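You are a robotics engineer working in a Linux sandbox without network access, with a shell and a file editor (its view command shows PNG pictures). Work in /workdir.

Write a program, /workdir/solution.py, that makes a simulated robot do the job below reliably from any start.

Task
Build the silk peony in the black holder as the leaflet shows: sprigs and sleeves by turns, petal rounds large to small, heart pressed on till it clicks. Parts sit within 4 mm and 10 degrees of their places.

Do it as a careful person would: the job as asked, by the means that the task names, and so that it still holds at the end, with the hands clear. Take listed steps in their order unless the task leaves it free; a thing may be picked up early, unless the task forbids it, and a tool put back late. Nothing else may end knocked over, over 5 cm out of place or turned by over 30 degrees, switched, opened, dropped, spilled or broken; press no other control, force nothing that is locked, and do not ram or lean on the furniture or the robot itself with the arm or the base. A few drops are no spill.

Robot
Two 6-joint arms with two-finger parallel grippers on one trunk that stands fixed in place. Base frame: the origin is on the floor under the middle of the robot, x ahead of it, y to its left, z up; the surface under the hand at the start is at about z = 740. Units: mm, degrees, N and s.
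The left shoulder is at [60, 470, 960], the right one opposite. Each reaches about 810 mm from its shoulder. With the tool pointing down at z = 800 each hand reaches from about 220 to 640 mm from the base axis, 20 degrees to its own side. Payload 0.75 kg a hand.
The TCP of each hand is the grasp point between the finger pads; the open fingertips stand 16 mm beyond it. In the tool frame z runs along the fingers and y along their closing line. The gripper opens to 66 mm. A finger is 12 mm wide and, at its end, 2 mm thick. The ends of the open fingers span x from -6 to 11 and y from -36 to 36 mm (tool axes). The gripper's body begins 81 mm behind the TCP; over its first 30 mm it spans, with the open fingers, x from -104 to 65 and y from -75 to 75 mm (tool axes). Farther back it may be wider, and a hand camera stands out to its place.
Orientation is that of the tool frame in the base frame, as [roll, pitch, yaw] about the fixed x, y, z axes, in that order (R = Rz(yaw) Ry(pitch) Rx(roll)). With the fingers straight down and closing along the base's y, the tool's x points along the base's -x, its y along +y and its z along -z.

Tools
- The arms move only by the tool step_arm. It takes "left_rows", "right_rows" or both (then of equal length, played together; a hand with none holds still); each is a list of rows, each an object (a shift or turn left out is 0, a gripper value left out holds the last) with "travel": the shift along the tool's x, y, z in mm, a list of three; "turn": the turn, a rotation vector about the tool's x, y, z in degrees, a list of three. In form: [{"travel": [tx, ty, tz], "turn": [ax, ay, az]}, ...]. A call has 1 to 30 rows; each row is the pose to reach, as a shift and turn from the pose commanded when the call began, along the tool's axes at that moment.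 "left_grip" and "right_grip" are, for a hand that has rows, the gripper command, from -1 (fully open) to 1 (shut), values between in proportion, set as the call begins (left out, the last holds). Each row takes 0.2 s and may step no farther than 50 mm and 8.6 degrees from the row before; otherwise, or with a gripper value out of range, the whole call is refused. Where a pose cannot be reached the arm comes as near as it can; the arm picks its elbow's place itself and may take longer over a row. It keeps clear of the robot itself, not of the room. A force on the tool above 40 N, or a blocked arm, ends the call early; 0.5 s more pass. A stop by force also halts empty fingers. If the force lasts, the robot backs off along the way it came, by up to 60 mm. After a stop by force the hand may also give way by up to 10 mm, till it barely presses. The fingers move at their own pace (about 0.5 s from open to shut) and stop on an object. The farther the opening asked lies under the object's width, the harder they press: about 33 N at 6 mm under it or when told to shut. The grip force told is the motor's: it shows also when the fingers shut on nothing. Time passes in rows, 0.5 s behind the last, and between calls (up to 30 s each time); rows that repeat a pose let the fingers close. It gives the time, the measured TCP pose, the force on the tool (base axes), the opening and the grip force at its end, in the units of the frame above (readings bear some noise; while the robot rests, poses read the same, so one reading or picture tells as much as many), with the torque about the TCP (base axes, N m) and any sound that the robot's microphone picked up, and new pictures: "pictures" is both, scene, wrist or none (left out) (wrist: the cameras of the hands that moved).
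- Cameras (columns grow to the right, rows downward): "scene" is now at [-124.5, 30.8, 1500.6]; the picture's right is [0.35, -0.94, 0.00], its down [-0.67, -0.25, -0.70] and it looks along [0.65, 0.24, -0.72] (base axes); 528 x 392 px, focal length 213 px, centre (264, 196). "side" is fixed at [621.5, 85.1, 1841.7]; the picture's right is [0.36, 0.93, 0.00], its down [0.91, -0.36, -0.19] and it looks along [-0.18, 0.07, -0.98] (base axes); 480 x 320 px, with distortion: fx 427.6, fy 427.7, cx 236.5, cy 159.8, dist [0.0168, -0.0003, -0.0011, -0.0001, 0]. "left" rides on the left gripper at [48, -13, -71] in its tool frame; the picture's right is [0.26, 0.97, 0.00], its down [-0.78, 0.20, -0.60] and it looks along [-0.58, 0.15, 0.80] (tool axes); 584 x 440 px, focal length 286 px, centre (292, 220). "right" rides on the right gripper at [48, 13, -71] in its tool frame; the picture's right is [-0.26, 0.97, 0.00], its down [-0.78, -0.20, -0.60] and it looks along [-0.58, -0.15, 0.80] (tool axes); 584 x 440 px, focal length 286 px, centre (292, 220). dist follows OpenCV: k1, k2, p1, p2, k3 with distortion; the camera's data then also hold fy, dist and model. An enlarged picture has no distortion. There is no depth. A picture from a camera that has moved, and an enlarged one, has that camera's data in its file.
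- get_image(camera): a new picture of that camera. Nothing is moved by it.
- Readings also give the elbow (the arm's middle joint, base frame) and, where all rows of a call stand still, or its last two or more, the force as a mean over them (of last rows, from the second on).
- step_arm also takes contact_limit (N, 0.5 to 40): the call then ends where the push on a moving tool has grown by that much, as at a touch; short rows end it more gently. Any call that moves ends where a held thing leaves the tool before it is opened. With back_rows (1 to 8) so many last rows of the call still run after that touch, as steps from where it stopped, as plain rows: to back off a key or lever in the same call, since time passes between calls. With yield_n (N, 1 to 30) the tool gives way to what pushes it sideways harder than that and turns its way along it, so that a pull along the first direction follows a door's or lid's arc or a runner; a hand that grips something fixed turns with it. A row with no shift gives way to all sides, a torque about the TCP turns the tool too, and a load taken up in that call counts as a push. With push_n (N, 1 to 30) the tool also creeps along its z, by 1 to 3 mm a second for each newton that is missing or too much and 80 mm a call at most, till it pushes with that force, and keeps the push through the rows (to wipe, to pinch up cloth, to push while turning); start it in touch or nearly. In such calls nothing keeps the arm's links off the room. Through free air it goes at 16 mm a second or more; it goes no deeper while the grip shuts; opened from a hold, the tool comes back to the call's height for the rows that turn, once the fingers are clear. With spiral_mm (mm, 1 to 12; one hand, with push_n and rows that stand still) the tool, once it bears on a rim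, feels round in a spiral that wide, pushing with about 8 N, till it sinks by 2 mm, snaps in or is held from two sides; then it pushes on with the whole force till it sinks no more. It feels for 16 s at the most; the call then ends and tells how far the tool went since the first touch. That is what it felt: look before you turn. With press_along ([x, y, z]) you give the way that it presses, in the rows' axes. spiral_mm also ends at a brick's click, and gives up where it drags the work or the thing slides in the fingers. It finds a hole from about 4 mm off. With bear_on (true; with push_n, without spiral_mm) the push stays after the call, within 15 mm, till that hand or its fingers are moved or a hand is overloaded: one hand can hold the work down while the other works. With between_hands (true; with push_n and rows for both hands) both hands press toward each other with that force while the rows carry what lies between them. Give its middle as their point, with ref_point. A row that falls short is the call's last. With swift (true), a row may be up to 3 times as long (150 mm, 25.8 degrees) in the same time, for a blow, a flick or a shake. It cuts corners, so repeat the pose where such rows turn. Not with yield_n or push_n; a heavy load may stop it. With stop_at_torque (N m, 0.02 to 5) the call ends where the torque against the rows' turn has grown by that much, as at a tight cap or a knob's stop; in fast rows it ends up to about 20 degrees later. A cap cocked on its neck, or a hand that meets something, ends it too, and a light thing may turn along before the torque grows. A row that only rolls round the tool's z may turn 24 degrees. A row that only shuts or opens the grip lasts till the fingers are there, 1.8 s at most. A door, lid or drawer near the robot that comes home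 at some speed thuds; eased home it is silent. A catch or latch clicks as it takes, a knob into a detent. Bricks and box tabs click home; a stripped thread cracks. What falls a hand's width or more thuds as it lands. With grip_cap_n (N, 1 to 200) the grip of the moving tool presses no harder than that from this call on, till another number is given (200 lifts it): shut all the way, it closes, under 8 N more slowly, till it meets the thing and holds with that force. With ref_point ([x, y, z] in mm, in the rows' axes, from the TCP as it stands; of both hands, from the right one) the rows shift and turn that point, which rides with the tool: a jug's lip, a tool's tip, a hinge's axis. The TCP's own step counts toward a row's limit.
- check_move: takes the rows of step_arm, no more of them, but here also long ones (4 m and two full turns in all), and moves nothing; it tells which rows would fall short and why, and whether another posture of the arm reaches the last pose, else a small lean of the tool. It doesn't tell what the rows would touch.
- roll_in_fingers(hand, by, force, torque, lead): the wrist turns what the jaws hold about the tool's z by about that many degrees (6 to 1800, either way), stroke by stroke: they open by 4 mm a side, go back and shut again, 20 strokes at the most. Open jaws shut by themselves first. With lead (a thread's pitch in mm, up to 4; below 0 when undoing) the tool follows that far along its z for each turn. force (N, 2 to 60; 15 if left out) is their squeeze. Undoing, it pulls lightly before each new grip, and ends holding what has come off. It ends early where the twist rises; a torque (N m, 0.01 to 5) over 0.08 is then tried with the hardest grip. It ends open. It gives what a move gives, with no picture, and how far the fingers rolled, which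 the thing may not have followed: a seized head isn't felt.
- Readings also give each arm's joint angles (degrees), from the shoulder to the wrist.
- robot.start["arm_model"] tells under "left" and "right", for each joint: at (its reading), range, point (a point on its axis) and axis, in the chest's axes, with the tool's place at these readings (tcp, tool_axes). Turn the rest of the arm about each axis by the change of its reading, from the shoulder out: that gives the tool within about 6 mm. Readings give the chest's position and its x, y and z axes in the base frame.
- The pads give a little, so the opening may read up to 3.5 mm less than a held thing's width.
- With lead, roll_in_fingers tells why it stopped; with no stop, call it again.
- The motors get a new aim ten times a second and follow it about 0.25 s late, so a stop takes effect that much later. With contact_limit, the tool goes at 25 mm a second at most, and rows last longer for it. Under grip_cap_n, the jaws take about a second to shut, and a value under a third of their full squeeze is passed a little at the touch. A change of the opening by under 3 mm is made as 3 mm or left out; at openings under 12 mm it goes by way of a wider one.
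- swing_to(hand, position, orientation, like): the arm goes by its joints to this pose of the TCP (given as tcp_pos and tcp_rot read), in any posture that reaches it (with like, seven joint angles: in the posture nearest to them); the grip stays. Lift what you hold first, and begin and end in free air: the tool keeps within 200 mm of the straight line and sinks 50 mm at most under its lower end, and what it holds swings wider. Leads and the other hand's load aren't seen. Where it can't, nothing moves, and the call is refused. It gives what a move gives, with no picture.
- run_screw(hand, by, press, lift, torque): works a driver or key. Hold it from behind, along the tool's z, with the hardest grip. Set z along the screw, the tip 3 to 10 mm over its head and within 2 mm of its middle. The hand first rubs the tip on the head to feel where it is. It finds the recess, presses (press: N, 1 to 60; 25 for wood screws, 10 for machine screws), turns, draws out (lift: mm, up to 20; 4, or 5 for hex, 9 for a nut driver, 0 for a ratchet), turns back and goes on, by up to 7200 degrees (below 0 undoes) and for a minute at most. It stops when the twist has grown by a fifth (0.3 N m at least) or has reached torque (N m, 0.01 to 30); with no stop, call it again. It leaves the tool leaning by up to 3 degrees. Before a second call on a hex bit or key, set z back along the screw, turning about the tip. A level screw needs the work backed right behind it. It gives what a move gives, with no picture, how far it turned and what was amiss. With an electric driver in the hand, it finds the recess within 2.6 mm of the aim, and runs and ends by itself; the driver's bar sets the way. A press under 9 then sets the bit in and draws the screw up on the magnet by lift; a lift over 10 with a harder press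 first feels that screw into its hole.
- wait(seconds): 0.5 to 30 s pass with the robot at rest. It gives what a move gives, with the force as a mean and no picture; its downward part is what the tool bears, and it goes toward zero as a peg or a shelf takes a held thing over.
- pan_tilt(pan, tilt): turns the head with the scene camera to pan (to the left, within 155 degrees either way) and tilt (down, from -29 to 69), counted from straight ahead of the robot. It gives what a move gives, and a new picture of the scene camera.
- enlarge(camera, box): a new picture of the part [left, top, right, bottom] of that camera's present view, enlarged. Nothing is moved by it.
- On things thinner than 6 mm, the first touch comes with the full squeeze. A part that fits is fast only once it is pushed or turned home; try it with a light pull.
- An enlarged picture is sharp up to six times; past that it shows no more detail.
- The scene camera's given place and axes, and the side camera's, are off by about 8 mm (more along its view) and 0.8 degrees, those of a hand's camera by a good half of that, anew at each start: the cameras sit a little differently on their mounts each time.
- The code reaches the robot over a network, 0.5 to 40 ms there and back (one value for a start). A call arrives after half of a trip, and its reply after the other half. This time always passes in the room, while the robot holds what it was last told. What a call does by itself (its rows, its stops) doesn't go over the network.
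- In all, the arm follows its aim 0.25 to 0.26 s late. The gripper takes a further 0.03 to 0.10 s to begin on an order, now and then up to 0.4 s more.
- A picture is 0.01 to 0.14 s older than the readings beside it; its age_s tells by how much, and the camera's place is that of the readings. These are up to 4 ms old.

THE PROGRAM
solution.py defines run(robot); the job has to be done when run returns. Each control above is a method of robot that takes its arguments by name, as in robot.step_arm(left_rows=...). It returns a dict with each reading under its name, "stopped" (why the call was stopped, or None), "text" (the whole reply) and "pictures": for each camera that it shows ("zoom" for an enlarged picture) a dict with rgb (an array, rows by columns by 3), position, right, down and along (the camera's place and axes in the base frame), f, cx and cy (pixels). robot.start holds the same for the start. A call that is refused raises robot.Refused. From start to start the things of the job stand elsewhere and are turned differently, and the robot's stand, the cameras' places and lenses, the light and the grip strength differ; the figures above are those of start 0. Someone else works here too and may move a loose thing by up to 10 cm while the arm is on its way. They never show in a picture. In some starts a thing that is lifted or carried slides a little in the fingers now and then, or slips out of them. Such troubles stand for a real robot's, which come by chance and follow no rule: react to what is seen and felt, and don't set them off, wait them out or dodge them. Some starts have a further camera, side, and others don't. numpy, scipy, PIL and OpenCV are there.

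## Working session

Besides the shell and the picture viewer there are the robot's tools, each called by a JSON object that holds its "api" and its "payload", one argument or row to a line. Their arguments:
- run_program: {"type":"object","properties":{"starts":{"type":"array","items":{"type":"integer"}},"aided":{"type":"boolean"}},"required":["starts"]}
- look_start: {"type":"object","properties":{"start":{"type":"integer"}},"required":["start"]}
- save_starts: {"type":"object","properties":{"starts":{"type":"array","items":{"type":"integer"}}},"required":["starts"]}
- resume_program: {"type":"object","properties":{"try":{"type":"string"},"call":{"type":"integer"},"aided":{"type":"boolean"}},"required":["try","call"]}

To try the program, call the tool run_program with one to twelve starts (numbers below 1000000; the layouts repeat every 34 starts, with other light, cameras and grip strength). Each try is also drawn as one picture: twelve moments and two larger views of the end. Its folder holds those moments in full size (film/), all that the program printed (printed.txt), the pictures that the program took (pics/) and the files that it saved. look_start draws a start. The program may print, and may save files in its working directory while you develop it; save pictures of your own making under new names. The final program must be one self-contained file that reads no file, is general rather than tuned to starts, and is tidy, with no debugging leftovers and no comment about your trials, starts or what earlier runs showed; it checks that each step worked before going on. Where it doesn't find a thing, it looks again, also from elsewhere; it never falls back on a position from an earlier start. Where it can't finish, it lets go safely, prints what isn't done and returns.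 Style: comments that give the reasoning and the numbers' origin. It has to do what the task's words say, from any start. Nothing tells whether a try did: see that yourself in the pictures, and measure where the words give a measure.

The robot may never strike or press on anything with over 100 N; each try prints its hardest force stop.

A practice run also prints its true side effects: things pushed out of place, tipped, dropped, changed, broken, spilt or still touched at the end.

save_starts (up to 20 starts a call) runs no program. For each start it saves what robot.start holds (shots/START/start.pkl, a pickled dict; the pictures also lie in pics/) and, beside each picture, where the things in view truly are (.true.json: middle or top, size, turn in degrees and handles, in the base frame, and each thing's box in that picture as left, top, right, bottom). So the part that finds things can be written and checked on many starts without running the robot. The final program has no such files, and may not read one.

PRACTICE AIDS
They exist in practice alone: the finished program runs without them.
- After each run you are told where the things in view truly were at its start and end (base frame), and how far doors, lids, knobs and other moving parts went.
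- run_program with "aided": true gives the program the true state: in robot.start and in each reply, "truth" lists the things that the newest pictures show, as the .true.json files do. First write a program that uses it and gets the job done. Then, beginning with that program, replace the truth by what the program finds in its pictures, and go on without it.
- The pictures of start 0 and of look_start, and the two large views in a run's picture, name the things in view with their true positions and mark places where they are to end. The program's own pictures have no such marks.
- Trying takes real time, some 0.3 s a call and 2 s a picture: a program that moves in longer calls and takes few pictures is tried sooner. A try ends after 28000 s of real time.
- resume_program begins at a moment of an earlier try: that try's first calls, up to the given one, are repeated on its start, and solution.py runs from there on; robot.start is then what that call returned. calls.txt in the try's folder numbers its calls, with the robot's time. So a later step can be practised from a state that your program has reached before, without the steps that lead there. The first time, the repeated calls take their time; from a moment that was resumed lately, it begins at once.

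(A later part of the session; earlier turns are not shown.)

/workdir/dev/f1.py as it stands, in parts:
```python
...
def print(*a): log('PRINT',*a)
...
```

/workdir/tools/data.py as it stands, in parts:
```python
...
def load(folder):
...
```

```bash
cd /workdir && cat > /tmp/rule.py <<'E'
import pickle,numpy as np
np.set_printoptions(precision=1,suppress=True,linewidth=220,floatmode='fixed')
S=[s for s in pickle.load(open('/tmp/seq.pkl','rb')) if s['run'][:3]!='058']
def ev(name,rule,show=False):
    F=[];lost=[]
    for s in S:
        z,o=s['z'],s['o']; k=len(z)-1
        for j in range(4,len(z)):
            if rule(z[j],z[j-1]-z[j],o[j],o[j]-o[j-1]): k=j;break
        F.append((z[k],o[k],k+1,z[k]-z[-1]))
        if show and z[k]-z[-1]>0.9: print('  ',s['run'][-3:],s['kind'][:5],s['tilt'],k,'z',z[3:],'o',o[3:])
    F=np.array(F)
    print(name,'o>1.5',(F[:,1]>1.5).sum(),'o>2',(F[:,1]>2).sum(),'o>3',(F[:,1]>3).sum(),'z>2',(F[:,0]>2).sum(),'lost>0.9',(F[:,3]>0.9).sum(),'lost>1.5',(F[:,3]>1.5).sum(),'steps',F[:,2].mean().round(2))
ev('old',lambda *a:False)
for zm in (1.5,2,2.5,3,3.5):
  for dz in (0.4,0.7):
    for om in (0.3,0.8):
        ev(f'{zm} {dz} {om}',lambda z,d,o,do:z<zm and d<dz and o>om)
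ev('B',lambda z,d,o,do:z<3.5 and d<0.5 and o>0.5,True)
ev('C',lambda z,d,o,do:z<0.8+o and o>0 and z<3.5,True)
E
python3 /tmp/rule.py
```

```text
old o>1.5 100 o>2 62 o>3 20 z>2 25 lost>0.9 0 lost>1.5 0 steps 7.39
1.5 0.4 0.3 o>1.5 121 o>2 68 o>3 13 z>2 25 lost>0.9 58 lost>1.5 34 steps 7.07
1.5 0.4 0.8 o>1.5 127 o>2 69 o>3 13 z>2 25 lost>0.9 51 lost>1.5 31 steps 7.11
1.5 0.7 0.3 o>1.5 112 o>2 58 o>3 13 z>2 25 lost>0.9 65 lost>1.5 39 steps 7.01
1.5 0.7 0.8 o>1.5 119 o>2 59 o>3 13 z>2 25 lost>0.9 54 lost>1.5 35 steps 7.06
2 0.4 0.3 o>1.5 122 o>2 58 o>3 9 z>2 25 lost>0.9 81 lost>1.5 49 steps 6.96
2 0.4 0.8 o>1.5 131 o>2 59 o>3 9 z>2 25 lost>0.9 69 lost>1.5 44 steps 7.01
2 0.7 0.3 o>1.5 112 o>2 48 o>3 10 z>2 25 lost>0.9 96 lost>1.5 61 steps 6.89
2 0.7 0.8 o>1.5 122 o>2 49 o>3 10 z>2 25 lost>0.9 75 lost>1.5 51 steps 6.96
2.5 0.4 0.3 o>1.5 129 o>2 60 o>3 8 z>2 51 lost>0.9 99 lost>1.5 65 steps 6.91
2.5 0.4 0.8 o>1.5 138 o>2 61 o>3 8 z>2 48 lost>0.9 84 lost>1.5 57 steps 6.96
2.5 0.7 0.3 o>1.5 113 o>2 48 o>3 9 z>2 63 lost>0.9 123 lost>1.5 82 steps 6.81
2.5 0.7 0.8 o>1.5 127 o>2 50 o>3 9 z>2 56 lost>0.9 96 lost>1.5 69 steps 6.89
3 0.4 0.3 o>1.5 125 o>2 61 o>3 8 z>2 70 lost>0.9 114 lost>1.5 81 steps 6.85
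3 0.4 0.8 o>1.5 138 o>2 63 o>3 8 z>2 64 lost>0.9 97 lost>1.5 70 steps 6.92
3 0.7 0.3 o>1.5 109 o>2 45 o>3 8 z>2 84 lost>0.9 141 lost>1.5 102 steps 6.75
3 0.7 0.8 o>1.5 126 o>2 49 o>3 8 z>2 75 lost>0.9 113 lost>1.5 87 steps 6.84
3.5 0.4 0.3 o>1.5 125 o>2 61 o>3 7 z>2 82 lost>0.9 127 lost>1.5 93 steps 6.81
3.5 0.4 0.8 o>1.5 140 o>2 64 o>3 7 z>2 73 lost>0.9 106 lost>1.5 79 steps 6.89
3.5 0.7 0.3 o>1.5 107 o>2 42 o>3 6 z>2 95 lost>0.9 153 lost>1.5 113 steps 6.71
3.5 0.7 0.8 o>1.5 126 o>2 47 o>3 6 z>2 84 lost>0.9 122 lost>1.5 96 steps 6.8
   103 sprig 18 5 z [ 6.0  1.5  1.3  1.2 -0.4] o [-3.4 -2.6  1.8  1.8  1.0]
   103 sleev 24 4 z [2.6 2.3 0.7] o [-4.6  0.5  0.3]
   103 sleev 18 5 z [5.5 3.5 3.5 0.4] o [0.2 1.3 2.3 0.4]
   103 122 m 18 6 z [ 6.8  1.7  1.1  0.8 -1.0] o [-1.5 -2.3  0.8  1.1  0.7]
   103 112 m 18 6 z [ 6.3  2.6  1.3  1.4  1.0  0.6 -1.1] o [-0.0  0.6  1.2  1.8  1.7  1.3 -1.7]
   103 84 mm 18 6 z [ 4.6  2.6  1.9  2.0 -1.5] o [-0.9 -0.9  0.5  2.3  0.1]
   103 heart 18 6 z [4.7 3.3 1.6 1.3 0.0] o [-5.2  1.1  1.0  2.1  0.7]
   103 heart 18 4 z [3.1 3.2 1.8 0.2] o [-2.4  0.7  0.2 -0.2]
   105 sprig 24 5 z [ 6.4  3.4  3.4 -0.1] o [-1.9  0.9  1.6  0.8]
   105 98 mm 18 6 z [ 5.2  3.3  0.9  1.0  1.5  0.4 -1.1] o [-1.4 -0.7  0.5  1.3  2.8  1.4 -0.9]
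   106 sleev 18 5 z [ 4.9  2.9  2.6  0.9 -0.8] o [-2.1  0.2  1.3  2.2  0.2]
   106 56 mm 18 5 z [ 5.3  3.4  3.1 -1.0] o [-3.0  1.3  1.9 -0.2]
   106 sleev 18 6 z [ 4.7  2.7  1.2  0.8  1.2  0.8 -0.5] o [-4.5  0.3  0.6  1.2  2.3  2.0 -1.1]
   106 84 mm 18 5 z [ 6.1  1.6  2.0 -0.2] o [-1.6 -1.6  0.6  0.1]
   106 stame None 6 z [ 5.7  3.2  1.8  2.0 -3.3] o [-2.2  0.7  0.7  1.6 -0.9]
   106 heart 10 6 z [ 5.9  3.1  1.3  0.9  0.5  0.4 -1.1] o [-0.7 -0.2  0.5  1.2  1.9  2.7 -0.3]
   110 stame 18 6 z [ 7.1  2.0  1.5  1.5 -0.1] o [-1.5 -0.9  0.4  1.2  1.2]
   110 heart 18 6 z [ 6.0  4.9  1.3  0.9 -0.3] o [ 0.1  0.8  0.7  0.6 -0.3]
   111 sprig 34 6 z [6.0 2.9 1.4 1.3 1.0 0.0] o [-1.3 -1.6  1.0  1.2  1.2  0.6]
   111 sleev 24 6 z [ 6.5  3.2  1.0  1.1 -0.1] o [-0.5 -0.6  0.9  1.8  1.3]
   111 84 mm 24 6 z [ 6.8  2.8  1.6  1.6  1.6 -0.3] o [-1.5 -1.7  1.2  1.8  2.3  1.1]
   116 70 mm 18 5 z [ 7.3  0.9  1.2  0.8 -0.1 -0.1 -0.1] o [-1.1 -1.8  1.4  1.6  2.1  2.0  0.7]
   116 sprig 18 5 z [ 5.7  2.3  1.8  1.0  1.1 -1.5] o [-2.0 -1.8  0.8  2.2  3.4 -0.2]
   116 70 mm 30 4 z [3.1 2.8 2.7 2.2 1.0 1.0 1.0] o [-5.7  1.0  1.2  2.2  1.8  2.0  2.2]
   122 sprig 24 6 z [ 5.9  2.9  1.0  1.1 -1.0] o [-1.1 -0.8 -0.1  0.5  0.1]
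   122 sprig 18 5 z [ 7.6  2.3  2.5 -1.3] o [-0.6  0.2  1.5  0.1]
   122 84 mm 24 6 z [ 6.0  2.7  1.3  1.1  1.3 -0.4] o [-1.8 -0.0  0.5  1.3  2.5  1.2]
   122 56 mm 24 5 z [6.2 1.2 1.9 0.2] o [-1.9 -2.2  1.8  1.4]
   122 42 mm 24 5 z [ 5.7  3.1  2.8  1.1  0.9 -1.5] o [-1.5  0.3  1.1  1.3  2.2 -0.5]
   127 sleev 18 6 z [ 5.9  2.4  0.7  1.2  1.3 -1.3] o [-1.4 -0.4  0.8  1.9  3.2 -0.1]
   127 70 mm 30 7 z [5.3 2.6 2.6 1.9 1.6 0.6 0.6] o [-1.0 -1.1  0.4  1.3  1.9  1.5  2.1]
   130 calyx 18 5 z [ 6.0  2.8  2.3  2.5 -0.6 -1.4 -1.4] o [-1.4 -0.1  0.9  2.3  3.2  3.5  0.7]
   130 sprig 18 7 z [ 5.7  2.5  1.2 -0.1 -0.0 -1.8] o [-2.1 -0.8 -0.3  1.9  2.6  1.1]
   130 sleev 34 6 z [ 4.4  2.7  1.7  2.4  2.1 -0.8] o [-1.8 -1.2  1.2  2.3  2.8 -0.0]
   130 56 mm None 6 z [ 5.7  1.8  1.2  1.2  1.6 -2.6] o [-2.0 -1.9  1.2  1.3  2.1 -0.6]
   130 56 mm 34 5 z [6.4 2.4 2.4 0.4] o [-2.4 -0.0  0.7  0.0]
   130 42 mm 43 5 z [6.6 1.6 1.9 1.1 0.5] o [-0.9 -2.0  0.8  0.7  0.8]
   130 heart 34 5 z [7.1 1.3 1.6 0.4] o [-1.7 -2.4  0.5  0.5]
   130 heart 0 5 z [ 6.0  3.6  3.5  0.9 -0.5] o [-1.9  0.6  1.1  1.4  0.6]
   133 sleev 43 5 z [5.7 3.3 3.3 0.4] o [-0.6 -0.5  0.7  0.7]
   133 56 mm None 6 z [ 5.4  1.9  0.9  0.4  0.5 -3.8] o [-2.1 -1.0 -0.5  2.0  2.3 -1.1]
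   136 42 mm 18 5 z [ 6.5  2.3  2.4 -0.2] o [-1.9  0.3  1.4  0.7]
   138 sprig 30 5 z [5.5 2.5 2.1 0.1] o [-1.2 -1.9  1.0  0.4]
   138 sleev None 7 z [ 5.6  3.2  2.3  1.4  1.6 -2.7] o [-1.4  0.2  0.7  1.2  1.9 -1.7]
   138 sprig 18 6 z [6.6 3.2 1.0 1.2 0.9 0.1] o [-0.2 -0.0  0.1  1.2  2.0  0.7]
   138 42 mm 34 5 z [ 6.1  3.7  3.3  1.7 -0.7] o [-0.8  1.0  2.1  0.4 -0.2]
   141 stem -30 6 z [ 5.6  3.0  1.4  1.0 -0.3] o [ 0.1  0.0 -0.1  0.8  0.8]
   141 112 m 18 5 z [5.3 3.0 2.5 1.3 0.4 0.1] o [-0.7  0.1  1.0  2.0  2.0  2.1]
   142 sleev 18 6 z [ 5.8  2.9  2.3  2.6 -0.1] o [-1.8  0.1  0.7  2.6  0.8]
   142 sprig 18 7 z [ 6.2  3.3  1.6  0.9  0.8 -0.4] o [-0.9  0.0  0.8  1.0  2.1  1.0]
   142 sprig 18 5 z [ 5.6  2.5  2.4  2.0 -0.2] o [-2.0  0.5  0.7  2.0  1.2]
   142 sleev 18 5 z [4.7 2.3 2.3 0.3] o [-1.4  0.3  0.8  0.4]
   142 calyx 18 6 z [6.1 3.4 1.9 1.4 0.7 1.0 0.3] o [ 0.1 -0.7 -0.6  0.6  1.6  2.5  3.0]
   142 stame 43 5 z [ 7.2  1.7  1.3  0.8 -1.0] o [-0.9 -1.1  0.7  1.0  0.2]
   143 sprig 18 5 z [ 7.3  2.8  2.4 -0.1] o [0.5 1.4 2.8 0.1]
   143 sprig 18 6 z [ 5.9  2.6  1.2  1.1  0.8 -1.5] o [-1.3 -0.4  0.8  1.7  3.8  0.8]
   143 sprig 18 5 z [4.2 3.4 2.9 0.1] o [-2.1  0.7  1.0  1.1]
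   143 calyx 18 5 z [4.4 2.4 2.1 1.7 1.4 0.9 0.7] o [-4.3 -0.6  1.0  1.4  2.4  2.9  2.8]
   143 70 mm 30 6 z [6.1 3.7 2.9 2.9 0.9 1.0 1.1] o [-1.0  0.4  1.4  2.6  2.7  1.9  0.9]
   143 56 mm 18 6 z [ 6.2  2.9  0.8  1.2  1.4 -1.2] o [-1.7 -0.9  0.7  1.6  3.1 -0.3]
   143 heart 18 6 z [6.1 1.6 1.5 1.3 0.3] o [-0.1 -0.1  0.3  0.9  1.6]
   146 sprig 18 5 z [ 7.0  3.0  3.0 -1.2] o [-1.7  1.1  1.7  0.3]
   146 sleev 34 5 z [ 6.1  1.9  1.9  1.5 -1.1] o [-1.6 -1.5  1.5  1.4  0.3]
   146 calyx 18 6 z [4.4 3.7 2.0 1.9 1.5 1.2 1.0] o [-2.4 -0.6  0.1  1.4  2.5  2.8  1.8]
   146 70 mm 30 7 z [4.3 3.0 1.1 1.1 1.1 0.1] o [-1.5 -0.9  0.3  0.4  0.8  0.9]
   146 stame None 6 z [ 5.6  3.0  1.1  1.9  1.9 -2.5] o [-1.6  0.1 -0.1  1.1  2.1 -0.7]
   146 stame 30 5 z [5.4 3.6 3.5 1.4 0.1] o [-2.8  0.4  0.8  1.6  0.6]
   147 sprig 37 6 z [ 7.2  1.4  0.9  1.1 -0.6] o [-0.5 -1.2 -0.6  1.5  1.2]
   147 56 mm 30 6 z [ 5.3  3.7  2.4  2.0 -0.1] o [-2.2  0.5  1.4  2.9  0.8]
   147 42 mm None 6 z [ 5.4  3.6  1.6  1.6  1.8 -5.2] o [-1.7 -1.1  0.4  1.9  3.2 -2.0]
   147 heart 34 6 z [6.0 1.7 1.1 1.5 0.3] o [-3.1 -0.4 -0.0  0.7  0.9]
   148 70 mm 18 7 z [ 5.5  2.2  1.1  1.1  1.2 -0.1  0.0] o [-2.0 -0.2  0.2  0.3  1.6  1.2  1.1]
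   148 84 mm 18 7 z [ 4.8  3.5  1.5  0.9  0.9 -0.1] o [-0.9 -0.2  0.0  1.2  2.1  1.2]
   148 stame 0 6 z [ 7.9  2.0  1.9  1.8 -0.8] o [-0.0 -0.2 -0.0  1.2  0.1]
   148 heart 34 5 z [5.9 2.4 2.5 0.5] o [-2.2  1.2  2.0  1.1]
   149 sprig 34 5 z [4.6 2.2 2.0 0.8] o [-2.7  0.7  0.7  0.2]
   151 sleev 34 5 z [ 5.5  3.3  3.2  2.9 -0.9] o [-0.8  0.5  0.8  1.8 -0.0]
   152 sleev 18 5 z [ 6.7  3.0  2.6  1.0 -0.3] o [-0.5  0.1  1.4  2.2  1.2]
   152 sleev 18 6 z [ 5.0  4.4  1.5  1.2  1.1 -1.0] o [-0.7  0.1  0.1  1.0  2.0  0.8]
   152 84 mm 18 6 z [ 6.3  2.8  1.9  1.5  0.2 -0.3 -0.3] o [-1.8  0.0  1.0  1.7  1.9  2.1  2.1]
   152 70 mm 30 6 z [6.6 2.9 1.4 1.5 0.9 1.1 0.1] o [-1.6 -0.8 -0.2  1.2  2.0  2.7  2.6]
   153 sleev None 6 z [ 5.2  3.1  1.4  1.6  2.0 -4.2] o [-1.8 -0.9  0.7  1.6  2.4 -1.2]
   153 sleev 34 6 z [ 4.3  3.8  2.0  2.2 -0.5] o [-2.7  1.7  1.1  1.6  0.8]
   153 stame 34 5 z [6.4 2.5 2.9 0.9 0.6 0.6 0.8] o [-1.7  0.6  1.6  1.4  1.5  1.2 -0.0]
   153 heart 18 6 z [ 6.2  4.0  1.3  0.9 -1.1] o [-0.5 -0.1  0.0  0.6  1.2]
   154 sleev 34 5 z [ 6.2  2.5  3.2  2.7 -1.4] o [-1.6  0.3  0.8  2.2  0.5]
   154 sleev 18 6 z [ 5.8  4.3  2.7  2.3 -1.6] o [-1.9  0.7  2.2  3.3 -0.6]
   154 42 mm 18 6 z [5.8 2.8 1.4 1.6 0.1] o [-0.4 -0.1  0.4  1.7  1.4]
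   154 stame 30 6 z [ 5.6  2.2  1.4  1.5  1.1 -1.1] o [-2.2  0.2  0.6  0.9  1.2  0.3]
   154 heart None 6 z [ 6.1  3.6  1.7  1.3  1.6 -3.0] o [-1.3 -1.7  0.6  1.0  1.9 -0.4]
   154 heart 30 5 z [ 4.8  2.8  3.1  2.2 -2.6] o [-3.2  0.5  1.3  2.0 -0.5]
   155 42 mm None 5 z [ 6.4 -1.6 -0.6 -3.2] o [-2.0 -4.6  2.0  0.7]
   155 stame 43 6 z [ 6.3  3.2  1.2  1.2 -0.0 -0.4 -1.9] o [-1.2 -0.6  0.6  1.2  1.7  1.8 -0.8]
   155 heart None 5 z [ 5.7  1.6  1.5  1.5  1.3 -3.2] o [-1.8 -0.8  0.8  1.0  1.8 -0.3]
   155 heart 18 5 z [ 6.3  3.0  2.6  0.8 -1.7] o [-1.1 -0.2  1.1  1.5  0.4]
   157 stame 18 6 z [ 5.3  2.7  2.0  2.5 -5.4] o [-2.7  0.1  0.9  2.5 -2.8]
   157 sprig 18 6 z [ 4.9  2.2  1.6  1.3  1.4 -1.8] o [-2.4 -0.9  1.5  1.6  2.4 -0.9]
   158 sleev 30 5 z [5.0 3.1 2.7 0.5] o [-0.7  0.1  1.0  1.0]
   158 56 mm 34 6 z [ 5.8  2.7  1.2  0.9 -0.6] o [-1.4 -0.4 -0.1  0.9  0.4]
   158 42 mm 18 6 z [ 5.9  3.7  2.5  2.2 -1.8] o [-2.1  0.2  1.0  2.1 -0.3]
   158 stame 18 6 z [ 6.6  4.2  1.5  1.0  0.6 -1.8] o [-0.1  0.3  1.1  2.2  2.1 -0.9]
   159 sprig 18 6 z [ 5.7  3.5  1.0  0.9 -0.3] o [-1.8 -0.3  0.8  1.7  1.5]
   159 70 mm 30 5 z [6.1 2.2 2.0 2.0 1.1 0.7 0.8] o [-0.9 -1.3  0.9  1.0  1.3  1.6  1.7]
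   159 42 mm None 6 z [ 6.2  3.4  1.9  1.9  1.2 -2.8] o [-1.3 -0.1  0.9  1.7  2.8 -0.9]
   159 heart None 5 z [ 6.2  2.8  3.3  3.6 -3.3] o [-0.9  0.0  1.1  2.9 -1.4]
   160 sleev None 7 z [ 4.1  3.7  1.8  1.2  1.0  0.8 -2.6] o [-1.0 -0.8  0.5  1.0  2.2  2.8 -2.0]
   162 56 mm 18 6 z [ 6.6  2.0  0.8  0.9 -1.1] o [-1.1 -1.2  0.5  1.4  1.2]
   162 42 mm 18 6 z [ 5.5  3.3  1.4  1.2 -0.7] o [-1.8  1.2  0.5  0.7  0.3]
   163 56 mm None 6 z [ 5.5  2.8  1.1  1.2  1.3 -5.0] o [-1.0 -1.5  1.1  1.2  1.9 -1.7]
   163 stem None 6 z [ 5.7  3.3  1.2  0.8  0.3 -0.3 -2.4] o [-1.0 -0.5  0.2  1.1  2.4  2.8 -2.2]
   163 sprig 10 7 z [ 5.6  2.8  1.5  1.0  1.2 -0.9] o [-1.8  0.4  0.2  1.3  2.6  1.7]
   163 sleev 18 6 z [ 5.3  4.4  1.1  1.1 -0.7] o [-0.4  0.7  1.6  2.8 -0.2]
   163 sleev 18 6 z [5.9 3.8 1.2 1.2 0.2] o [-0.4  0.6  0.5  1.5  1.1]
   163 calyx 24 5 z [5.5 3.1 3.1 2.6 2.5 1.9 2.0] o [-1.8  0.4  0.5  1.1  2.8  2.9  1.5]
   163 stame None 6 z [ 6.3  1.3  1.0  1.2 -2.8] o [-1.2 -1.6  0.4  1.2 -0.6]
   163 heart 18 6 z [ 5.8  2.4  1.0  1.0  0.8 -0.3] o [ 0.4  0.6  0.9  2.5  2.1 -0.9]
   163 heart None 6 z [ 2.8  3.5  1.1  1.1  1.3 -5.3] o [-3.6  0.2  0.5  0.6  2.1 -1.5]
   170 42 mm None 7 z [ 5.6  3.2  2.0  1.2  1.8 -3.4] o [-1.2 -0.6  0.2  0.5  1.6 -1.7]
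   170 heart 18 6 z [ 8.9  2.3  1.3  1.0 -0.1] o [ 0.5  0.9  0.5  0.6 -0.9]
   170 sprig 43 5 z [ 6.0  3.2  2.7  3.3 -0.5 -0.5 -0.4] o [-0.5  0.7  0.9  2.1  1.2  1.2  0.2]
   170 112 m 18 6 z [ 5.6  2.9  1.8  1.9  0.0  0.0 -0.2] o [-1.0  0.2  0.3  1.3  1.8  2.1  2.0]
   170 stame 18 6 z [ 5.9  3.7  2.0  1.8  1.6 -1.8] o [-0.9 -0.4  0.4  1.6  2.4 -0.7]
   183 sprig 18 7 z [ 4.7  2.4  1.4  0.9  0.7 -1.0] o [-0.8 -0.3  0.5  1.2  2.9  0.5]
   183 122 m 30 6 z [5.2 2.7 1.5 1.2 1.7 0.1 0.0] o [-1.0 -0.7  0.9  1.6  2.9  1.5  1.4]
   185 sprig 30 5 z [5.4 2.3 2.2 0.0] o [-1.1 -1.8  1.6  1.3]
   187 84 mm 34 6 z [6.2 2.4 1.6 2.1 3.0 0.7 0.9] o [-1.6 -0.9  1.5  2.1  3.6  2.2  2.3]
   187 42 mm 18 6 z [ 5.4  3.7  1.0  1.0  1.1 -0.9] o [-0.8 -1.2  0.3  1.0  1.7  0.1]
   187 stame None 6 z [ 5.2  3.6  3.0  2.9 -4.2] o [-1.9  1.1  1.4  2.4 -1.4]
   187 stame 34 5 z [ 5.1  2.8  2.7  2.8 -1.9] o [-2.1  1.1  1.5  2.4 -0.2]
   187 heart 18 6 z [ 6.4  2.7  1.1  1.1 -0.1] o [-0.3  0.4  1.1  2.4  1.3]
B o>1.5 126 o>2 54 o>3 6 z>2 84 lost>0.9 130 lost>1.5 96 steps 6.8
   103 sprig 18 5 z [ 6.0  1.5  1.3  1.2 -0.4] o [-3.4 -2.6  1.8  1.8  1.0]
   103 sprig 18 5 z [ 6.4  3.8  0.9 -0.2] o [-0.9 -0.7  0.2  0.5]
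   103 122 m 18 5 z [ 6.8  1.7  1.1  0.8 -1.0] o [-1.5 -2.3  0.8  1.1  0.7]
   103 112 m 18 5 z [ 6.3  2.6  1.3  1.4  1.0  0.6 -1.1] o [-0.0  0.6  1.2  1.8  1.7  1.3 -1.7]
   103 84 mm 18 6 z [ 4.6  2.6  1.9  2.0 -1.5] o [-0.9 -0.9  0.5  2.3  0.1]
   103 heart 18 5 z [4.7 3.3 1.6 1.3 0.0] o [-5.2  1.1  1.0  2.1  0.7]
   105 stem -30 5 z [ 6.6  2.7  1.0 -0.0 -0.5 -1.3] o [-1.6 -1.2  0.6  1.8  2.3  1.5]
   105 sleev -15 5 z [6.1 4.8 2.8 0.2] o [-0.1  0.8  2.3  1.0]
   105 sleev None 6 z [ 5.9  3.3  4.0  1.9 -3.9] o [-1.7  0.5  1.6  1.5 -1.9]
   105 122 m 18 6 z [ 6.2  3.7  2.2  1.6 -1.5] o [-0.1  0.5  0.9  2.4  0.3]
   105 98 mm 18 5 z [ 5.2  3.3  0.9  1.0  1.5  0.4 -1.1] o [-1.4 -0.7  0.5  1.3  2.8  1.4 -0.9]
   105 56 mm None 5 z [ 4.8  3.8  2.7 -4.5] o [-2.3  1.2  2.0 -1.8]
   106 sleev 18 6 z [ 4.9  2.9  2.6  0.9 -0.8] o [-2.1  0.2  1.3  2.2  0.2]
   106 sprig 18 6 z [ 4.2  2.9  2.4  1.8  1.0 -0.8] o [-3.8  1.2  1.1  1.5  1.8 -0.3]
   106 sleev 18 5 z [ 4.7  2.7  1.2  0.8  1.2  0.8 -0.5] o [-4.5  0.3  0.6  1.2  2.3  2.0 -1.1]
   106 122 m 18 6 z [ 5.7  3.5  2.2  0.9 -0.6] o [-0.4  0.7  1.2  1.9  0.8]
   106 98 mm 18 5 z [ 6.6  3.3  1.7 -0.1] o [ 1.0  1.8  1.8 -0.2]
   106 stame None 6 z [ 5.7  3.2  1.8  2.0 -3.3] o [-2.2  0.7  0.7  1.6 -0.9]
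   106 stame 34 6 z [3.8 3.7 2.7 1.0 0.0] o [-2.9  1.2  1.2  0.6  0.4]
   106 heart 10 5 z [ 5.9  3.1  1.3  0.9  0.5  0.4 -1.1] o [-0.7 -0.2  0.5  1.2  1.9  2.7 -0.3]
   110 sprig 18 5 z [ 5.9  3.2  2.3 -0.3] o [-0.6  0.3  1.6  0.7]
   110 122 m 18 5 z [ 7.3  3.1  2.1  0.4 -0.0  0.1  0.2] o [-0.1  0.8  1.6  1.7  1.7  1.7  0.5]
   110 stame None 6 z [ 6.8  5.3  2.8  1.1 -2.8] o [ 0.4  1.1  1.7  0.8 -1.6]
   110 stame 18 6 z [ 7.1  2.0  1.5  1.5 -0.1] o [-1.5 -0.9  0.4  1.2  1.2]
   110 heart 18 5 z [ 6.0  4.9  1.3  0.9 -0.3] o [ 0.1  0.8  0.7  0.6 -0.3]
   110 heart 18 5 z [ 6.5  5.9  0.9 -0.6] o [-0.4  1.5  0.9  0.1]
   111 sprig 34 5 z [6.0 2.9 1.4 1.3 1.0 0.0] o [-1.3 -1.6  1.0  1.2  1.2  0.6]
   111 sleev 24 5 z [ 6.5  3.2  1.0  1.1 -0.1] o [-0.5 -0.6  0.9  1.8  1.3]
   111 84 mm 24 5 z [ 6.8  2.8  1.6  1.6  1.6 -0.3] o [-1.5 -1.7  1.2  1.8  2.3  1.1]
   111 heart 24 6 z [ 4.5  3.3  3.5  2.4 -3.6] o [-2.8  0.7  1.2  2.1 -1.5]
   116 70 mm 18 5 z [ 7.3  0.9  1.2  0.8 -0.1 -0.1 -0.1] o [-1.1 -1.8  1.4  1.6  2.1  2.0  0.7]
   116 sprig 18 6 z [ 5.7  2.3  1.8  1.0  1.1 -1.5] o [-2.0 -1.8  0.8  2.2  3.4 -0.2]
   116 70 mm 30 6 z [3.1 2.8 2.7 2.2 1.0 1.0 1.0] o [-5.7  1.0  1.2  2.2  1.8  2.0  2.2]
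   122 sprig 24 6 z [ 5.9  2.9  1.0  1.1 -1.0] o [-1.1 -0.8 -0.1  0.5  0.1]
   122 sleev 18 5 z [ 6.6  3.4  1.0 -0.5] o [-1.3  0.4  0.3  1.4]
   122 calyx 24 5 z [6.1 4.9 2.9 1.3 1.0 1.0 0.9] o [0.3 1.3 2.5 1.7 1.9 1.8 1.4]
   122 84 mm 24 6 z [ 6.0  2.7  1.3  1.1  1.3 -0.4] o [-1.8 -0.0  0.5  1.3  2.5  1.2]
   122 56 mm 24 5 z [6.2 1.2 1.9 0.2] o [-1.9 -2.2  1.8  1.4]
   122 42 mm 24 6 z [ 5.7  3.1  2.8  1.1  0.9 -1.5] o [-1.5  0.3  1.1  1.3  2.2 -0.5]
   127 sleev 30 5 z [6.9 2.7 1.1 0.1] o [-1.2 -0.9  0.4  0.6]
   127 sleev 18 5 z [ 5.9  2.4  0.7  1.2  1.3 -1.3] o [-1.4 -0.4  0.8  1.9  3.2 -0.1]
   127 sleev 18 5 z [ 7.2  4.1  2.4  0.5 -1.3] o [ 3.3  4.1  5.7  5.2 -0.1]
   127 70 mm 30 6 z [5.3 2.6 2.6 1.9 1.6 0.6 0.6] o [-1.0 -1.1  0.4  1.3  1.9  1.5  2.1]
   130 calyx 18 6 z [ 6.0  2.8  2.3  2.5 -0.6 -1.4 -1.4] o [-1.4 -0.1  0.9  2.3  3.2  3.5  0.7]
   130 sprig 18 6 z [ 5.7  2.5  1.2 -0.1 -0.0 -1.8] o [-2.1 -0.8 -0.3  1.9  2.6  1.1]
   130 sprig 43 6 z [ 6.4  4.1  1.8  0.9 -0.6] o [-0.4 -0.1  0.3  0.5 -0.1]
   130 sleev 34 5 z [ 4.4  2.7  1.7  2.4  2.1 -0.8] o [-1.8 -1.2  1.2  2.3  2.8 -0.0]
   130 56 mm None 5 z [ 5.7  1.8  1.2  1.2  1.6 -2.6] o [-2.0 -1.9  1.2  1.3  2.1 -0.6]
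   130 heart 0 6 z [ 6.0  3.6  3.5  0.9 -0.5] o [-1.9  0.6  1.1  1.4  0.6]
   133 sprig 18 5 z [ 6.2  3.3  1.3 -0.3] o [-0.7  0.2  0.7  1.3]
   133 sprig 43 6 z [ 5.1  2.4  1.8  0.9 -0.1] o [-2.1  0.4  0.4  0.2  0.2]
   133 sleev 18 5 z [ 5.4  3.2  0.8 -0.1] o [-1.7 -0.9  0.1  0.7]
   133 56 mm None 6 z [ 5.4  1.9  0.9  0.4  0.5 -3.8] o [-2.1 -1.0 -0.5  2.0  2.3 -1.1]
   138 sleev None 6 z [ 5.6  3.2  2.3  1.4  1.6 -2.7] o [-1.4  0.2  0.7  1.2  1.9 -1.7]
   138 sprig 18 6 z [6.6 3.2 1.0 1.2 0.9 0.1] o [-0.2 -0.0  0.1  1.2  2.0  0.7]
   138 sleev 18 5 z [ 5.9  3.2  1.1 -0.6] o [-1.0  0.0  0.5  0.5]
   138 heart 43 5 z [ 6.6  2.6  1.4 -0.2] o [-0.3 -0.7  0.9  0.9]
   141 stem -30 6 z [ 5.6  3.0  1.4  1.0 -0.3] o [ 0.1  0.0 -0.1  0.8  0.8]
   141 sprig 18 6 z [ 7.6  3.9  1.7  0.8 -0.3] o [0.3 0.7 0.8 1.5 1.1]
   141 sprig 18 5 z [ 6.7  5.6  1.4 -0.4 -0.4 -0.4 -0.5] o [ 0.8  2.3  1.2 -0.3 -0.2 -0.2 -0.2]
   141 112 m 18 6 z [5.3 3.0 2.5 1.3 0.4 0.1] o [-0.7  0.1  1.0  2.0  2.0  2.1]
   141 56 mm 24 5 z [ 6.2  6.1  2.6 -1.6] o [-0.1  1.2  2.3 -0.5]
   142 stem -30 5 z [ 6.4  3.8  0.9 -0.2] o [ 0.4  1.1  0.6 -0.8]
   142 sleev 18 6 z [ 5.8  2.9  2.3  2.6 -0.1] o [-1.8  0.1  0.7  2.6  0.8]
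   142 sprig 18 5 z [ 6.2  3.3  1.6  0.9  0.8 -0.4] o [-0.9  0.0  0.8  1.0  2.1  1.0]
   142 sprig 18 6 z [ 5.6  2.5  2.4  2.0 -0.2] o [-2.0  0.5  0.7  2.0  1.2]
   142 70 mm 30 5 z [5.7 3.4 1.8 0.8 0.9 0.9 0.7] o [-0.8  1.2  1.4  1.8  1.2  0.8  0.0]
   142 stame 43 5 z [ 7.2  1.7  1.3  0.8 -1.0] o [-0.9 -1.1  0.7  1.0  0.2]
   142 heart 18 5 z [7.8 5.8 1.6 0.0] o [3.1 4.7 3.5 0.8]
   143 84 mm 30 5 z [ 6.8  5.7  1.8 -0.4] o [0.4 1.2 1.2 0.7]
   143 stame 18 5 z [ 7.0  3.6  2.1  0.8 -0.9] o [-0.4  0.1  1.4  0.5 -0.2]
   143 stem -30 5 z [ 5.9  3.1  1.2 -0.0] o [-0.3 -0.3  0.8  0.8]
   143 sprig 18 5 z [ 7.3  2.8  2.4 -0.1] o [0.5 1.4 2.8 0.1]
   143 sprig 18 5 z [ 5.9  2.6  1.2  1.1  0.8 -1.5] o [-1.3 -0.4  0.8  1.7  3.8  0.8]
   143 calyx 18 6 z [4.4 2.4 2.1 1.7 1.4 0.9 0.7] o [-4.3 -0.6  1.0  1.4  2.4  2.9  2.8]
   143 98 mm 18 5 z [6.5 4.7 2.4 1.7 1.2 0.9] o [3.5 4.1 5.1 4.1 3.3 2.8]
   143 70 mm 30 6 z [6.1 3.7 2.9 2.9 0.9 1.0 1.1] o [-1.0  0.4  1.4  2.6  2.7  1.9  0.9]
   143 56 mm 18 5 z [ 6.2  2.9  0.8  1.2  1.4 -1.2] o [-1.7 -0.9  0.7  1.6  3.1 -0.3]
   143 heart 18 6 z [6.1 1.6 1.5 1.3 0.3] o [-0.1 -0.1  0.3  0.9  1.6]
   146 sprig 30 5 z [ 6.8  5.0  1.9 -1.4] o [-0.4  0.5  1.2 -0.2]
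   146 sleev 34 5 z [ 6.1  1.9  1.9  1.5 -1.1] o [-1.6 -1.5  1.5  1.4  0.3]
   146 calyx 18 6 z [4.4 3.7 2.0 1.9 1.5 1.2 1.0] o [-2.4 -0.6  0.1  1.4  2.5  2.8  1.8]
   146 122 m 30 5 z [ 6.5  5.6  1.6 -0.1] o [-0.6  1.2  0.8  0.4]
   146 70 mm 30 5 z [4.3 3.0 1.1 1.1 1.1 0.1] o [-1.5 -0.9  0.3  0.4  0.8  0.9]
   146 stame None 7 z [ 5.6  3.0  1.1  1.9  1.9 -2.5] o [-1.6  0.1 -0.1  1.1  2.1 -0.7]
   146 stame 30 6 z [5.4 3.6 3.5 1.4 0.1] o [-2.8  0.4  0.8  1.6  0.6]
   147 sleev 18 5 z [ 6.7  5.1  2.5 -0.3] o [0.6 1.3 1.8 0.0]
   147 sleev 43 6 z [ 5.1  3.8  4.2  1.1 -0.7] o [-1.6  0.5  1.3  0.6  0.1]
   147 sprig 30 5 z [5.2 3.9 2.0 0.7] o [-0.5  0.4  1.4  1.3]
   147 sprig 18 6 z [ 4.9  2.9  2.0  1.0  0.1 -1.8] o [-1.6  0.2  1.1  1.9  1.7 -0.7]
   147 sprig 37 6 z [ 7.2  1.4  0.9  1.1 -0.6] o [-0.5 -1.2 -0.6  1.5  1.2]
   147 sleev 30 6 z [ 7.1  2.2  1.4  0.8 -0.5] o [-2.1 -0.5  0.1  0.5  0.4]
   147 56 mm 30 6 z [ 5.3  3.7  2.4  2.0 -0.1] o [-2.2  0.5  1.4  2.9  0.8]
   147 42 mm None 6 z [ 5.4  3.6  1.6  1.6  1.8 -5.2] o [-1.7 -1.1  0.4  1.9  3.2 -2.0]
   147 heart 34 6 z [6.0 1.7 1.1 1.5 0.3] o [-3.1 -0.4 -0.0  0.7  0.9]
   148 70 mm 18 7 z [ 5.5  2.2  1.1  1.1  1.2 -0.1  0.0] o [-2.0 -0.2  0.2  0.3  1.6  1.2  1.1]
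   148 sprig 18 6 z [ 5.7  3.3  2.7  1.7 -1.5] o [-0.4 -0.0  1.8  3.2  0.9]
   148 sleev 18 5 z [ 5.4  5.6  1.4 -2.1] o [-0.6  0.8  0.9 -1.0]
   148 calyx 18 5 z [4.7 4.1 1.5 1.0 0.7 0.5 0.4] o [-0.1  1.6  2.6  3.2  3.1  0.9 -0.1]
   148 84 mm 18 6 z [ 4.8  3.5  1.5  0.9  0.9 -0.1] o [-0.9 -0.2  0.0  1.2  2.1  1.2]
   148 stame -30 5 z [ 4.9  4.7  1.4  0.9 -0.9] o [-0.0  0.2  0.8  0.7  0.7]
   148 stame 0 6 z [ 7.9  2.0  1.9  1.8 -0.8] o [-0.0 -0.2 -0.0  1.2  0.1]
   148 heart 34 5 z [5.9 2.4 2.5 0.5] o [-2.2  1.2  2.0  1.1]
   149 56 mm 18 5 z [ 5.9  2.8  1.5 -0.3] o [-1.9 -1.0  1.5  1.2]
   152 sleev 18 6 z [ 6.7  3.0  2.6  1.0 -0.3] o [-0.5  0.1  1.4  2.2  1.2]
   152 sprig 18 5 z [ 7.8  4.3  2.0 -1.3] o [ 0.5  1.5  1.8 -0.6]
   152 sleev 18 6 z [ 5.0  4.4  1.5  1.2  1.1 -1.0] o [-0.7  0.1  0.1  1.0  2.0  0.8]
   152 calyx 18 7 z [5.1 2.8 1.8 1.7 1.9 1.4 0.8] o [-1.8 -0.8 -0.0  0.7  1.2  2.2  3.0]
   152 84 mm 18 6 z [ 6.3  2.8  1.9  1.5  0.2 -0.3 -0.3] o [-1.8  0.0  1.0  1.7  1.9  2.1  2.1]
   152 70 mm 30 6 z [6.6 2.9 1.4 1.5 0.9 1.1 0.1] o [-1.6 -0.8 -0.2  1.2  2.0  2.7  2.6]
   153 sleev None 5 z [ 5.2  3.1  1.4  1.6  2.0 -4.2] o [-1.8 -0.9  0.7  1.6  2.4 -1.2]
   153 sleev 34 6 z [ 4.3  3.8  2.0  2.2 -0.5] o [-2.7  1.7  1.1  1.6  0.8]
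   153 sleev 18 5 z [ 6.5  3.9  1.9 -0.5] o [0.1 0.7 1.7 1.8]
   153 42 mm 18 6 z [ 6.4  3.7  2.2  1.4 -1.0] o [ 0.0  0.7  1.2  1.5 -0.5]
   153 stame 34 6 z [ 5.6  4.2  1.3  1.0 -0.3] o [-0.6 -0.0  0.1  0.4  0.6]
   153 heart 18 6 z [ 6.2  4.0  1.3  0.9 -1.1] o [-0.5 -0.1  0.0  0.6  1.2]
   154 70 mm 24 6 z [6.8 4.4 3.0 2.0 0.7 0.9 1.0] o [-0.3  0.4  1.3  2.7  2.7  2.1  0.4]
   154 sleev 34 6 z [ 6.2  2.5  3.2  2.7 -1.4] o [-1.6  0.3  0.8  2.2  0.5]
   154 sleev 18 5 z [ 5.8  4.3  2.7  2.3 -1.6] o [-1.9  0.7  2.2  3.3 -0.6]
   154 sleev 18 5 z [5.4 3.8 1.1 0.1] o [-0.8 -0.1  0.3  0.3]
   154 42 mm 18 6 z [5.8 2.8 1.4 1.6 0.1] o [-0.4 -0.1  0.4  1.7  1.4]
   154 stame 30 6 z [ 5.6  2.2  1.4  1.5  1.1 -1.1] o [-2.2  0.2  0.6  0.9  1.2  0.3]
   154 heart None 6 z [ 6.1  3.6  1.7  1.3  1.6 -3.0] o [-1.3 -1.7  0.6  1.0  1.9 -0.4]
   154 heart 30 6 z [ 4.8  2.8  3.1  2.2 -2.6] o [-3.2  0.5  1.3  2.0 -0.5]
   155 stem -30 5 z [ 5.6  3.3  1.0 -0.1] o [-1.6 -0.4  0.3 -0.0]
   155 sprig 24 6 z [ 5.9  3.3  3.0  1.4 -0.4] o [-0.8  0.4  0.5  1.0  1.1]
   155 sleev None 5 z [ 6.4  3.5  1.9 -2.9] o [-1.7  1.4  1.3 -1.0]
   155 42 mm None 5 z [ 6.4 -1.6 -0.6 -3.2] o [-2.0 -4.6  2.0  0.7]
   155 stame 43 5 z [ 6.3  3.2  1.2  1.2 -0.0 -0.4 -1.9] o [-1.2 -0.6  0.6  1.2  1.7  1.8 -0.8]
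   155 heart None 5 z [ 5.7  1.6  1.5  1.5  1.3 -3.2] o [-1.8 -0.8  0.8  1.0  1.8 -0.3]
   155 heart 18 6 z [ 6.3  3.0  2.6  0.8 -1.7] o [-1.1 -0.2  1.1  1.5  0.4]
   157 stame None 6 z [ 3.4  3.7  3.7  1.9 -3.4] o [-3.1  0.6  1.3  1.9 -1.6]
   157 stame 18 6 z [ 5.3  2.7  2.0  2.5 -5.4] o [-2.7  0.1  0.9  2.5 -2.8]
   157 sprig 18 5 z [ 4.9  2.2  1.6  1.3  1.4 -1.8] o [-2.4 -0.9  1.5  1.6  2.4 -0.9]
   157 98 mm 18 5 z [5.9 3.5 1.3 0.7 0.7 0.6 0.3] o [-0.4  0.3  0.6  1.5  2.2  2.7  2.7]
   157 heart 18 5 z [ 7.2  6.2  2.1 -0.8] o [ 0.6  1.4  1.3 -0.6]
   158 sleev 18 6 z [ 5.0  5.1  3.6  1.3 -1.9] o [-1.5 -0.0  0.7  1.0 -0.2]
   158 56 mm 34 6 z [ 5.8  2.7  1.2  0.9 -0.6] o [-1.4 -0.4 -0.1  0.9  0.4]
   158 42 mm 18 6 z [ 5.9  3.7  2.5  2.2 -1.8] o [-2.1  0.2  1.0  2.1 -0.3]
   158 stame 18 5 z [ 6.6  4.2  1.5  1.0  0.6 -1.8] o [-0.1  0.3  1.1  2.2  2.1 -0.9]
   159 sprig 18 5 z [ 5.7  3.5  1.0  0.9 -0.3] o [-1.8 -0.3  0.8  1.7  1.5]
   159 sleev 24 6 z [ 6.1  2.8  1.4  0.8 -0.2] o [-1.5 -0.6  0.2  0.6  1.3]
   159 sleev 24 6 z [ 5.6  2.3  1.0  1.0 -0.1] o [-1.2 -1.4  0.0  0.3  0.5]
   159 42 mm None 6 z [ 6.2  3.4  1.9  1.9  1.2 -2.8] o [-1.3 -0.1  0.9  1.7  2.8 -0.9]
   160 70 mm 18 6 z [ 5.6  3.7  3.9  0.8 -0.5] o [-2.3  0.8  1.5  0.6  0.3]
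   160 sleev None 6 z [ 4.1  3.7  1.8  1.2  1.0  0.8 -2.6] o [-1.0 -0.8  0.5  1.0  2.2  2.8 -2.0]
   160 sleev 18 5 z [ 5.5  3.6  2.8  0.3 -1.6] o [ 0.3  1.3  2.3  2.6 -0.4]
   160 56 mm 24 5 z [ 6.9  5.3  2.1 -0.5] o [-0.1  1.2  2.3  0.7]
   162 sprig 18 5 z [6.3 4.0 2.6 0.0] o [-0.1  0.8  1.9  0.9]
   162 sprig 18 6 z [ 5.5  3.5  2.7  1.3 -0.8] o [-0.1  0.2  1.1  2.0  0.5]
   162 56 mm None 7 z [ 5.7  3.7  1.6  1.1  0.9 -2.8] o [-1.1  0.8  0.4  0.0  0.3 -1.0]
   162 56 mm 18 5 z [ 6.6  2.0  0.8  0.9 -1.1] o [-1.1 -1.2  0.5  1.4  1.2]
   162 42 mm 18 6 z [ 5.5  3.3  1.4  1.2 -0.7] o [-1.8  1.2  0.5  0.7  0.3]
   163 56 mm None 5 z [ 5.5  2.8  1.1  1.2  1.3 -5.0] o [-1.0 -1.5  1.1  1.2  1.9 -1.7]
   163 stem None 6 z [ 5.7  3.3  1.2  0.8  0.3 -0.3 -2.4] o [-1.0 -0.5  0.2  1.1  2.4  2.8 -2.2]
   163 sprig 10 6 z [ 5.6  2.8  1.5  1.0  1.2 -0.9] o [-1.8  0.4  0.2  1.3  2.6  1.7]
   163 sleev 18 5 z [ 5.3  4.4  1.1  1.1 -0.7] o [-0.4  0.7  1.6  2.8 -0.2]
   163 sleev 18 5 z [5.9 3.8 1.2 1.2 0.2] o [-0.4  0.6  0.5  1.5  1.1]
   163 sprig 18 5 z [ 6.6  3.2  1.1 -0.3] o [-1.1 -0.2  0.6  1.4]
   163 stame None 5 z [ 6.3  1.3  1.0  1.2 -2.8] o [-1.2 -1.6  0.4  1.2 -0.6]
   163 heart 18 5 z [ 5.8  2.4  1.0  1.0  0.8 -0.3] o [ 0.4  0.6  0.9  2.5  2.1 -0.9]
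   163 heart None 5 z [ 2.8  3.5  1.1  1.1  1.3 -5.3] o [-3.6  0.2  0.5  0.6  2.1 -1.5]
   170 42 mm None 6 z [ 5.6  3.2  2.0  1.2  1.8 -3.4] o [-1.2 -0.6  0.2  0.5  1.6 -1.7]
   170 heart 18 5 z [ 8.9  2.3  1.3  1.0 -0.1] o [ 0.5  0.9  0.5  0.6 -0.9]
   170 112 m 18 6 z [ 5.6  2.9  1.8  1.9  0.0  0.0 -0.2] o [-1.0  0.2  0.3  1.3  1.8  2.1  2.0]
   170 42 mm 37 5 z [ 8.5  2.0  1.0 -0.4] o [-0.7 -2.7  0.3  0.3]
   170 stame 18 6 z [ 5.9  3.7  2.0  1.8  1.6 -1.8] o [-0.9 -0.4  0.4  1.6  2.4 -0.7]
   183 stem -30 5 z [ 6.7  4.1  1.5 -0.3] o [-0.8  0.7  1.0  1.5]
   183 sprig 18 6 z [ 4.7  2.4  1.4  0.9  0.7 -1.0] o [-0.8 -0.3  0.5  1.2  2.9  0.5]
   183 122 m 30 5 z [5.2 2.7 1.5 1.2 1.7 0.1 0.0] o [-1.0 -0.7  0.9  1.6  2.9  1.5  1.4]
   183 112 m 30 5 z [4.8 3.2 1.8 0.7 0.3 0.3 0.2] o [-3.0  0.7  1.5  2.1  1.5  1.6 -0.6]
   185 calyx 40 7 z [6.2 3.1 2.5 2.2 2.6 1.6 1.4] o [-1.3 -0.6  0.6  1.3  1.8  2.4  1.4]
   185 sprig 30 5 z [5.4 2.3 2.2 0.0] o [-1.1 -1.8  1.6  1.3]
   187 sprig 18 5 z [ 7.3  4.1  1.4 -0.2 -0.6] o [-0.2  0.7  1.2  1.2  0.7]
   187 sprig 34 5 z [ 6.0  3.1  0.8 -1.1] o [-1.1 -1.0  0.3 -0.4]
   187 sleev 18 5 z [ 6.4  3.0  1.9  0.4 -0.3] o [-0.6  0.7  1.6  2.4  1.7]
   187 112 m 34 5 z [5.4 2.3 1.2 0.2] o [-2.4 -1.7  0.5  0.9]
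   187 42 mm 18 5 z [ 5.4  3.7  1.0  1.0  1.1 -0.9] o [-0.8 -1.2  0.3  1.0  1.7  0.1]
   187 stame None 6 z [ 5.2  3.6  3.0  2.9 -4.2] o [-1.9  1.1  1.4  2.4 -1.4]
   187 stame 34 6 z [ 5.1  2.8  2.7  2.8 -1.9] o [-2.1  1.1  1.5  2.4 -0.2]
   187 heart 18 5 z [ 6.4  2.7  1.1  1.1 -0.1] o [-0.3  0.4  1.1  2.4  1.3]
C o>1.5 126 o>2 58 o>3 12 z>2 71 lost>0.9 181 lost>1.5 125 steps 6.62
```

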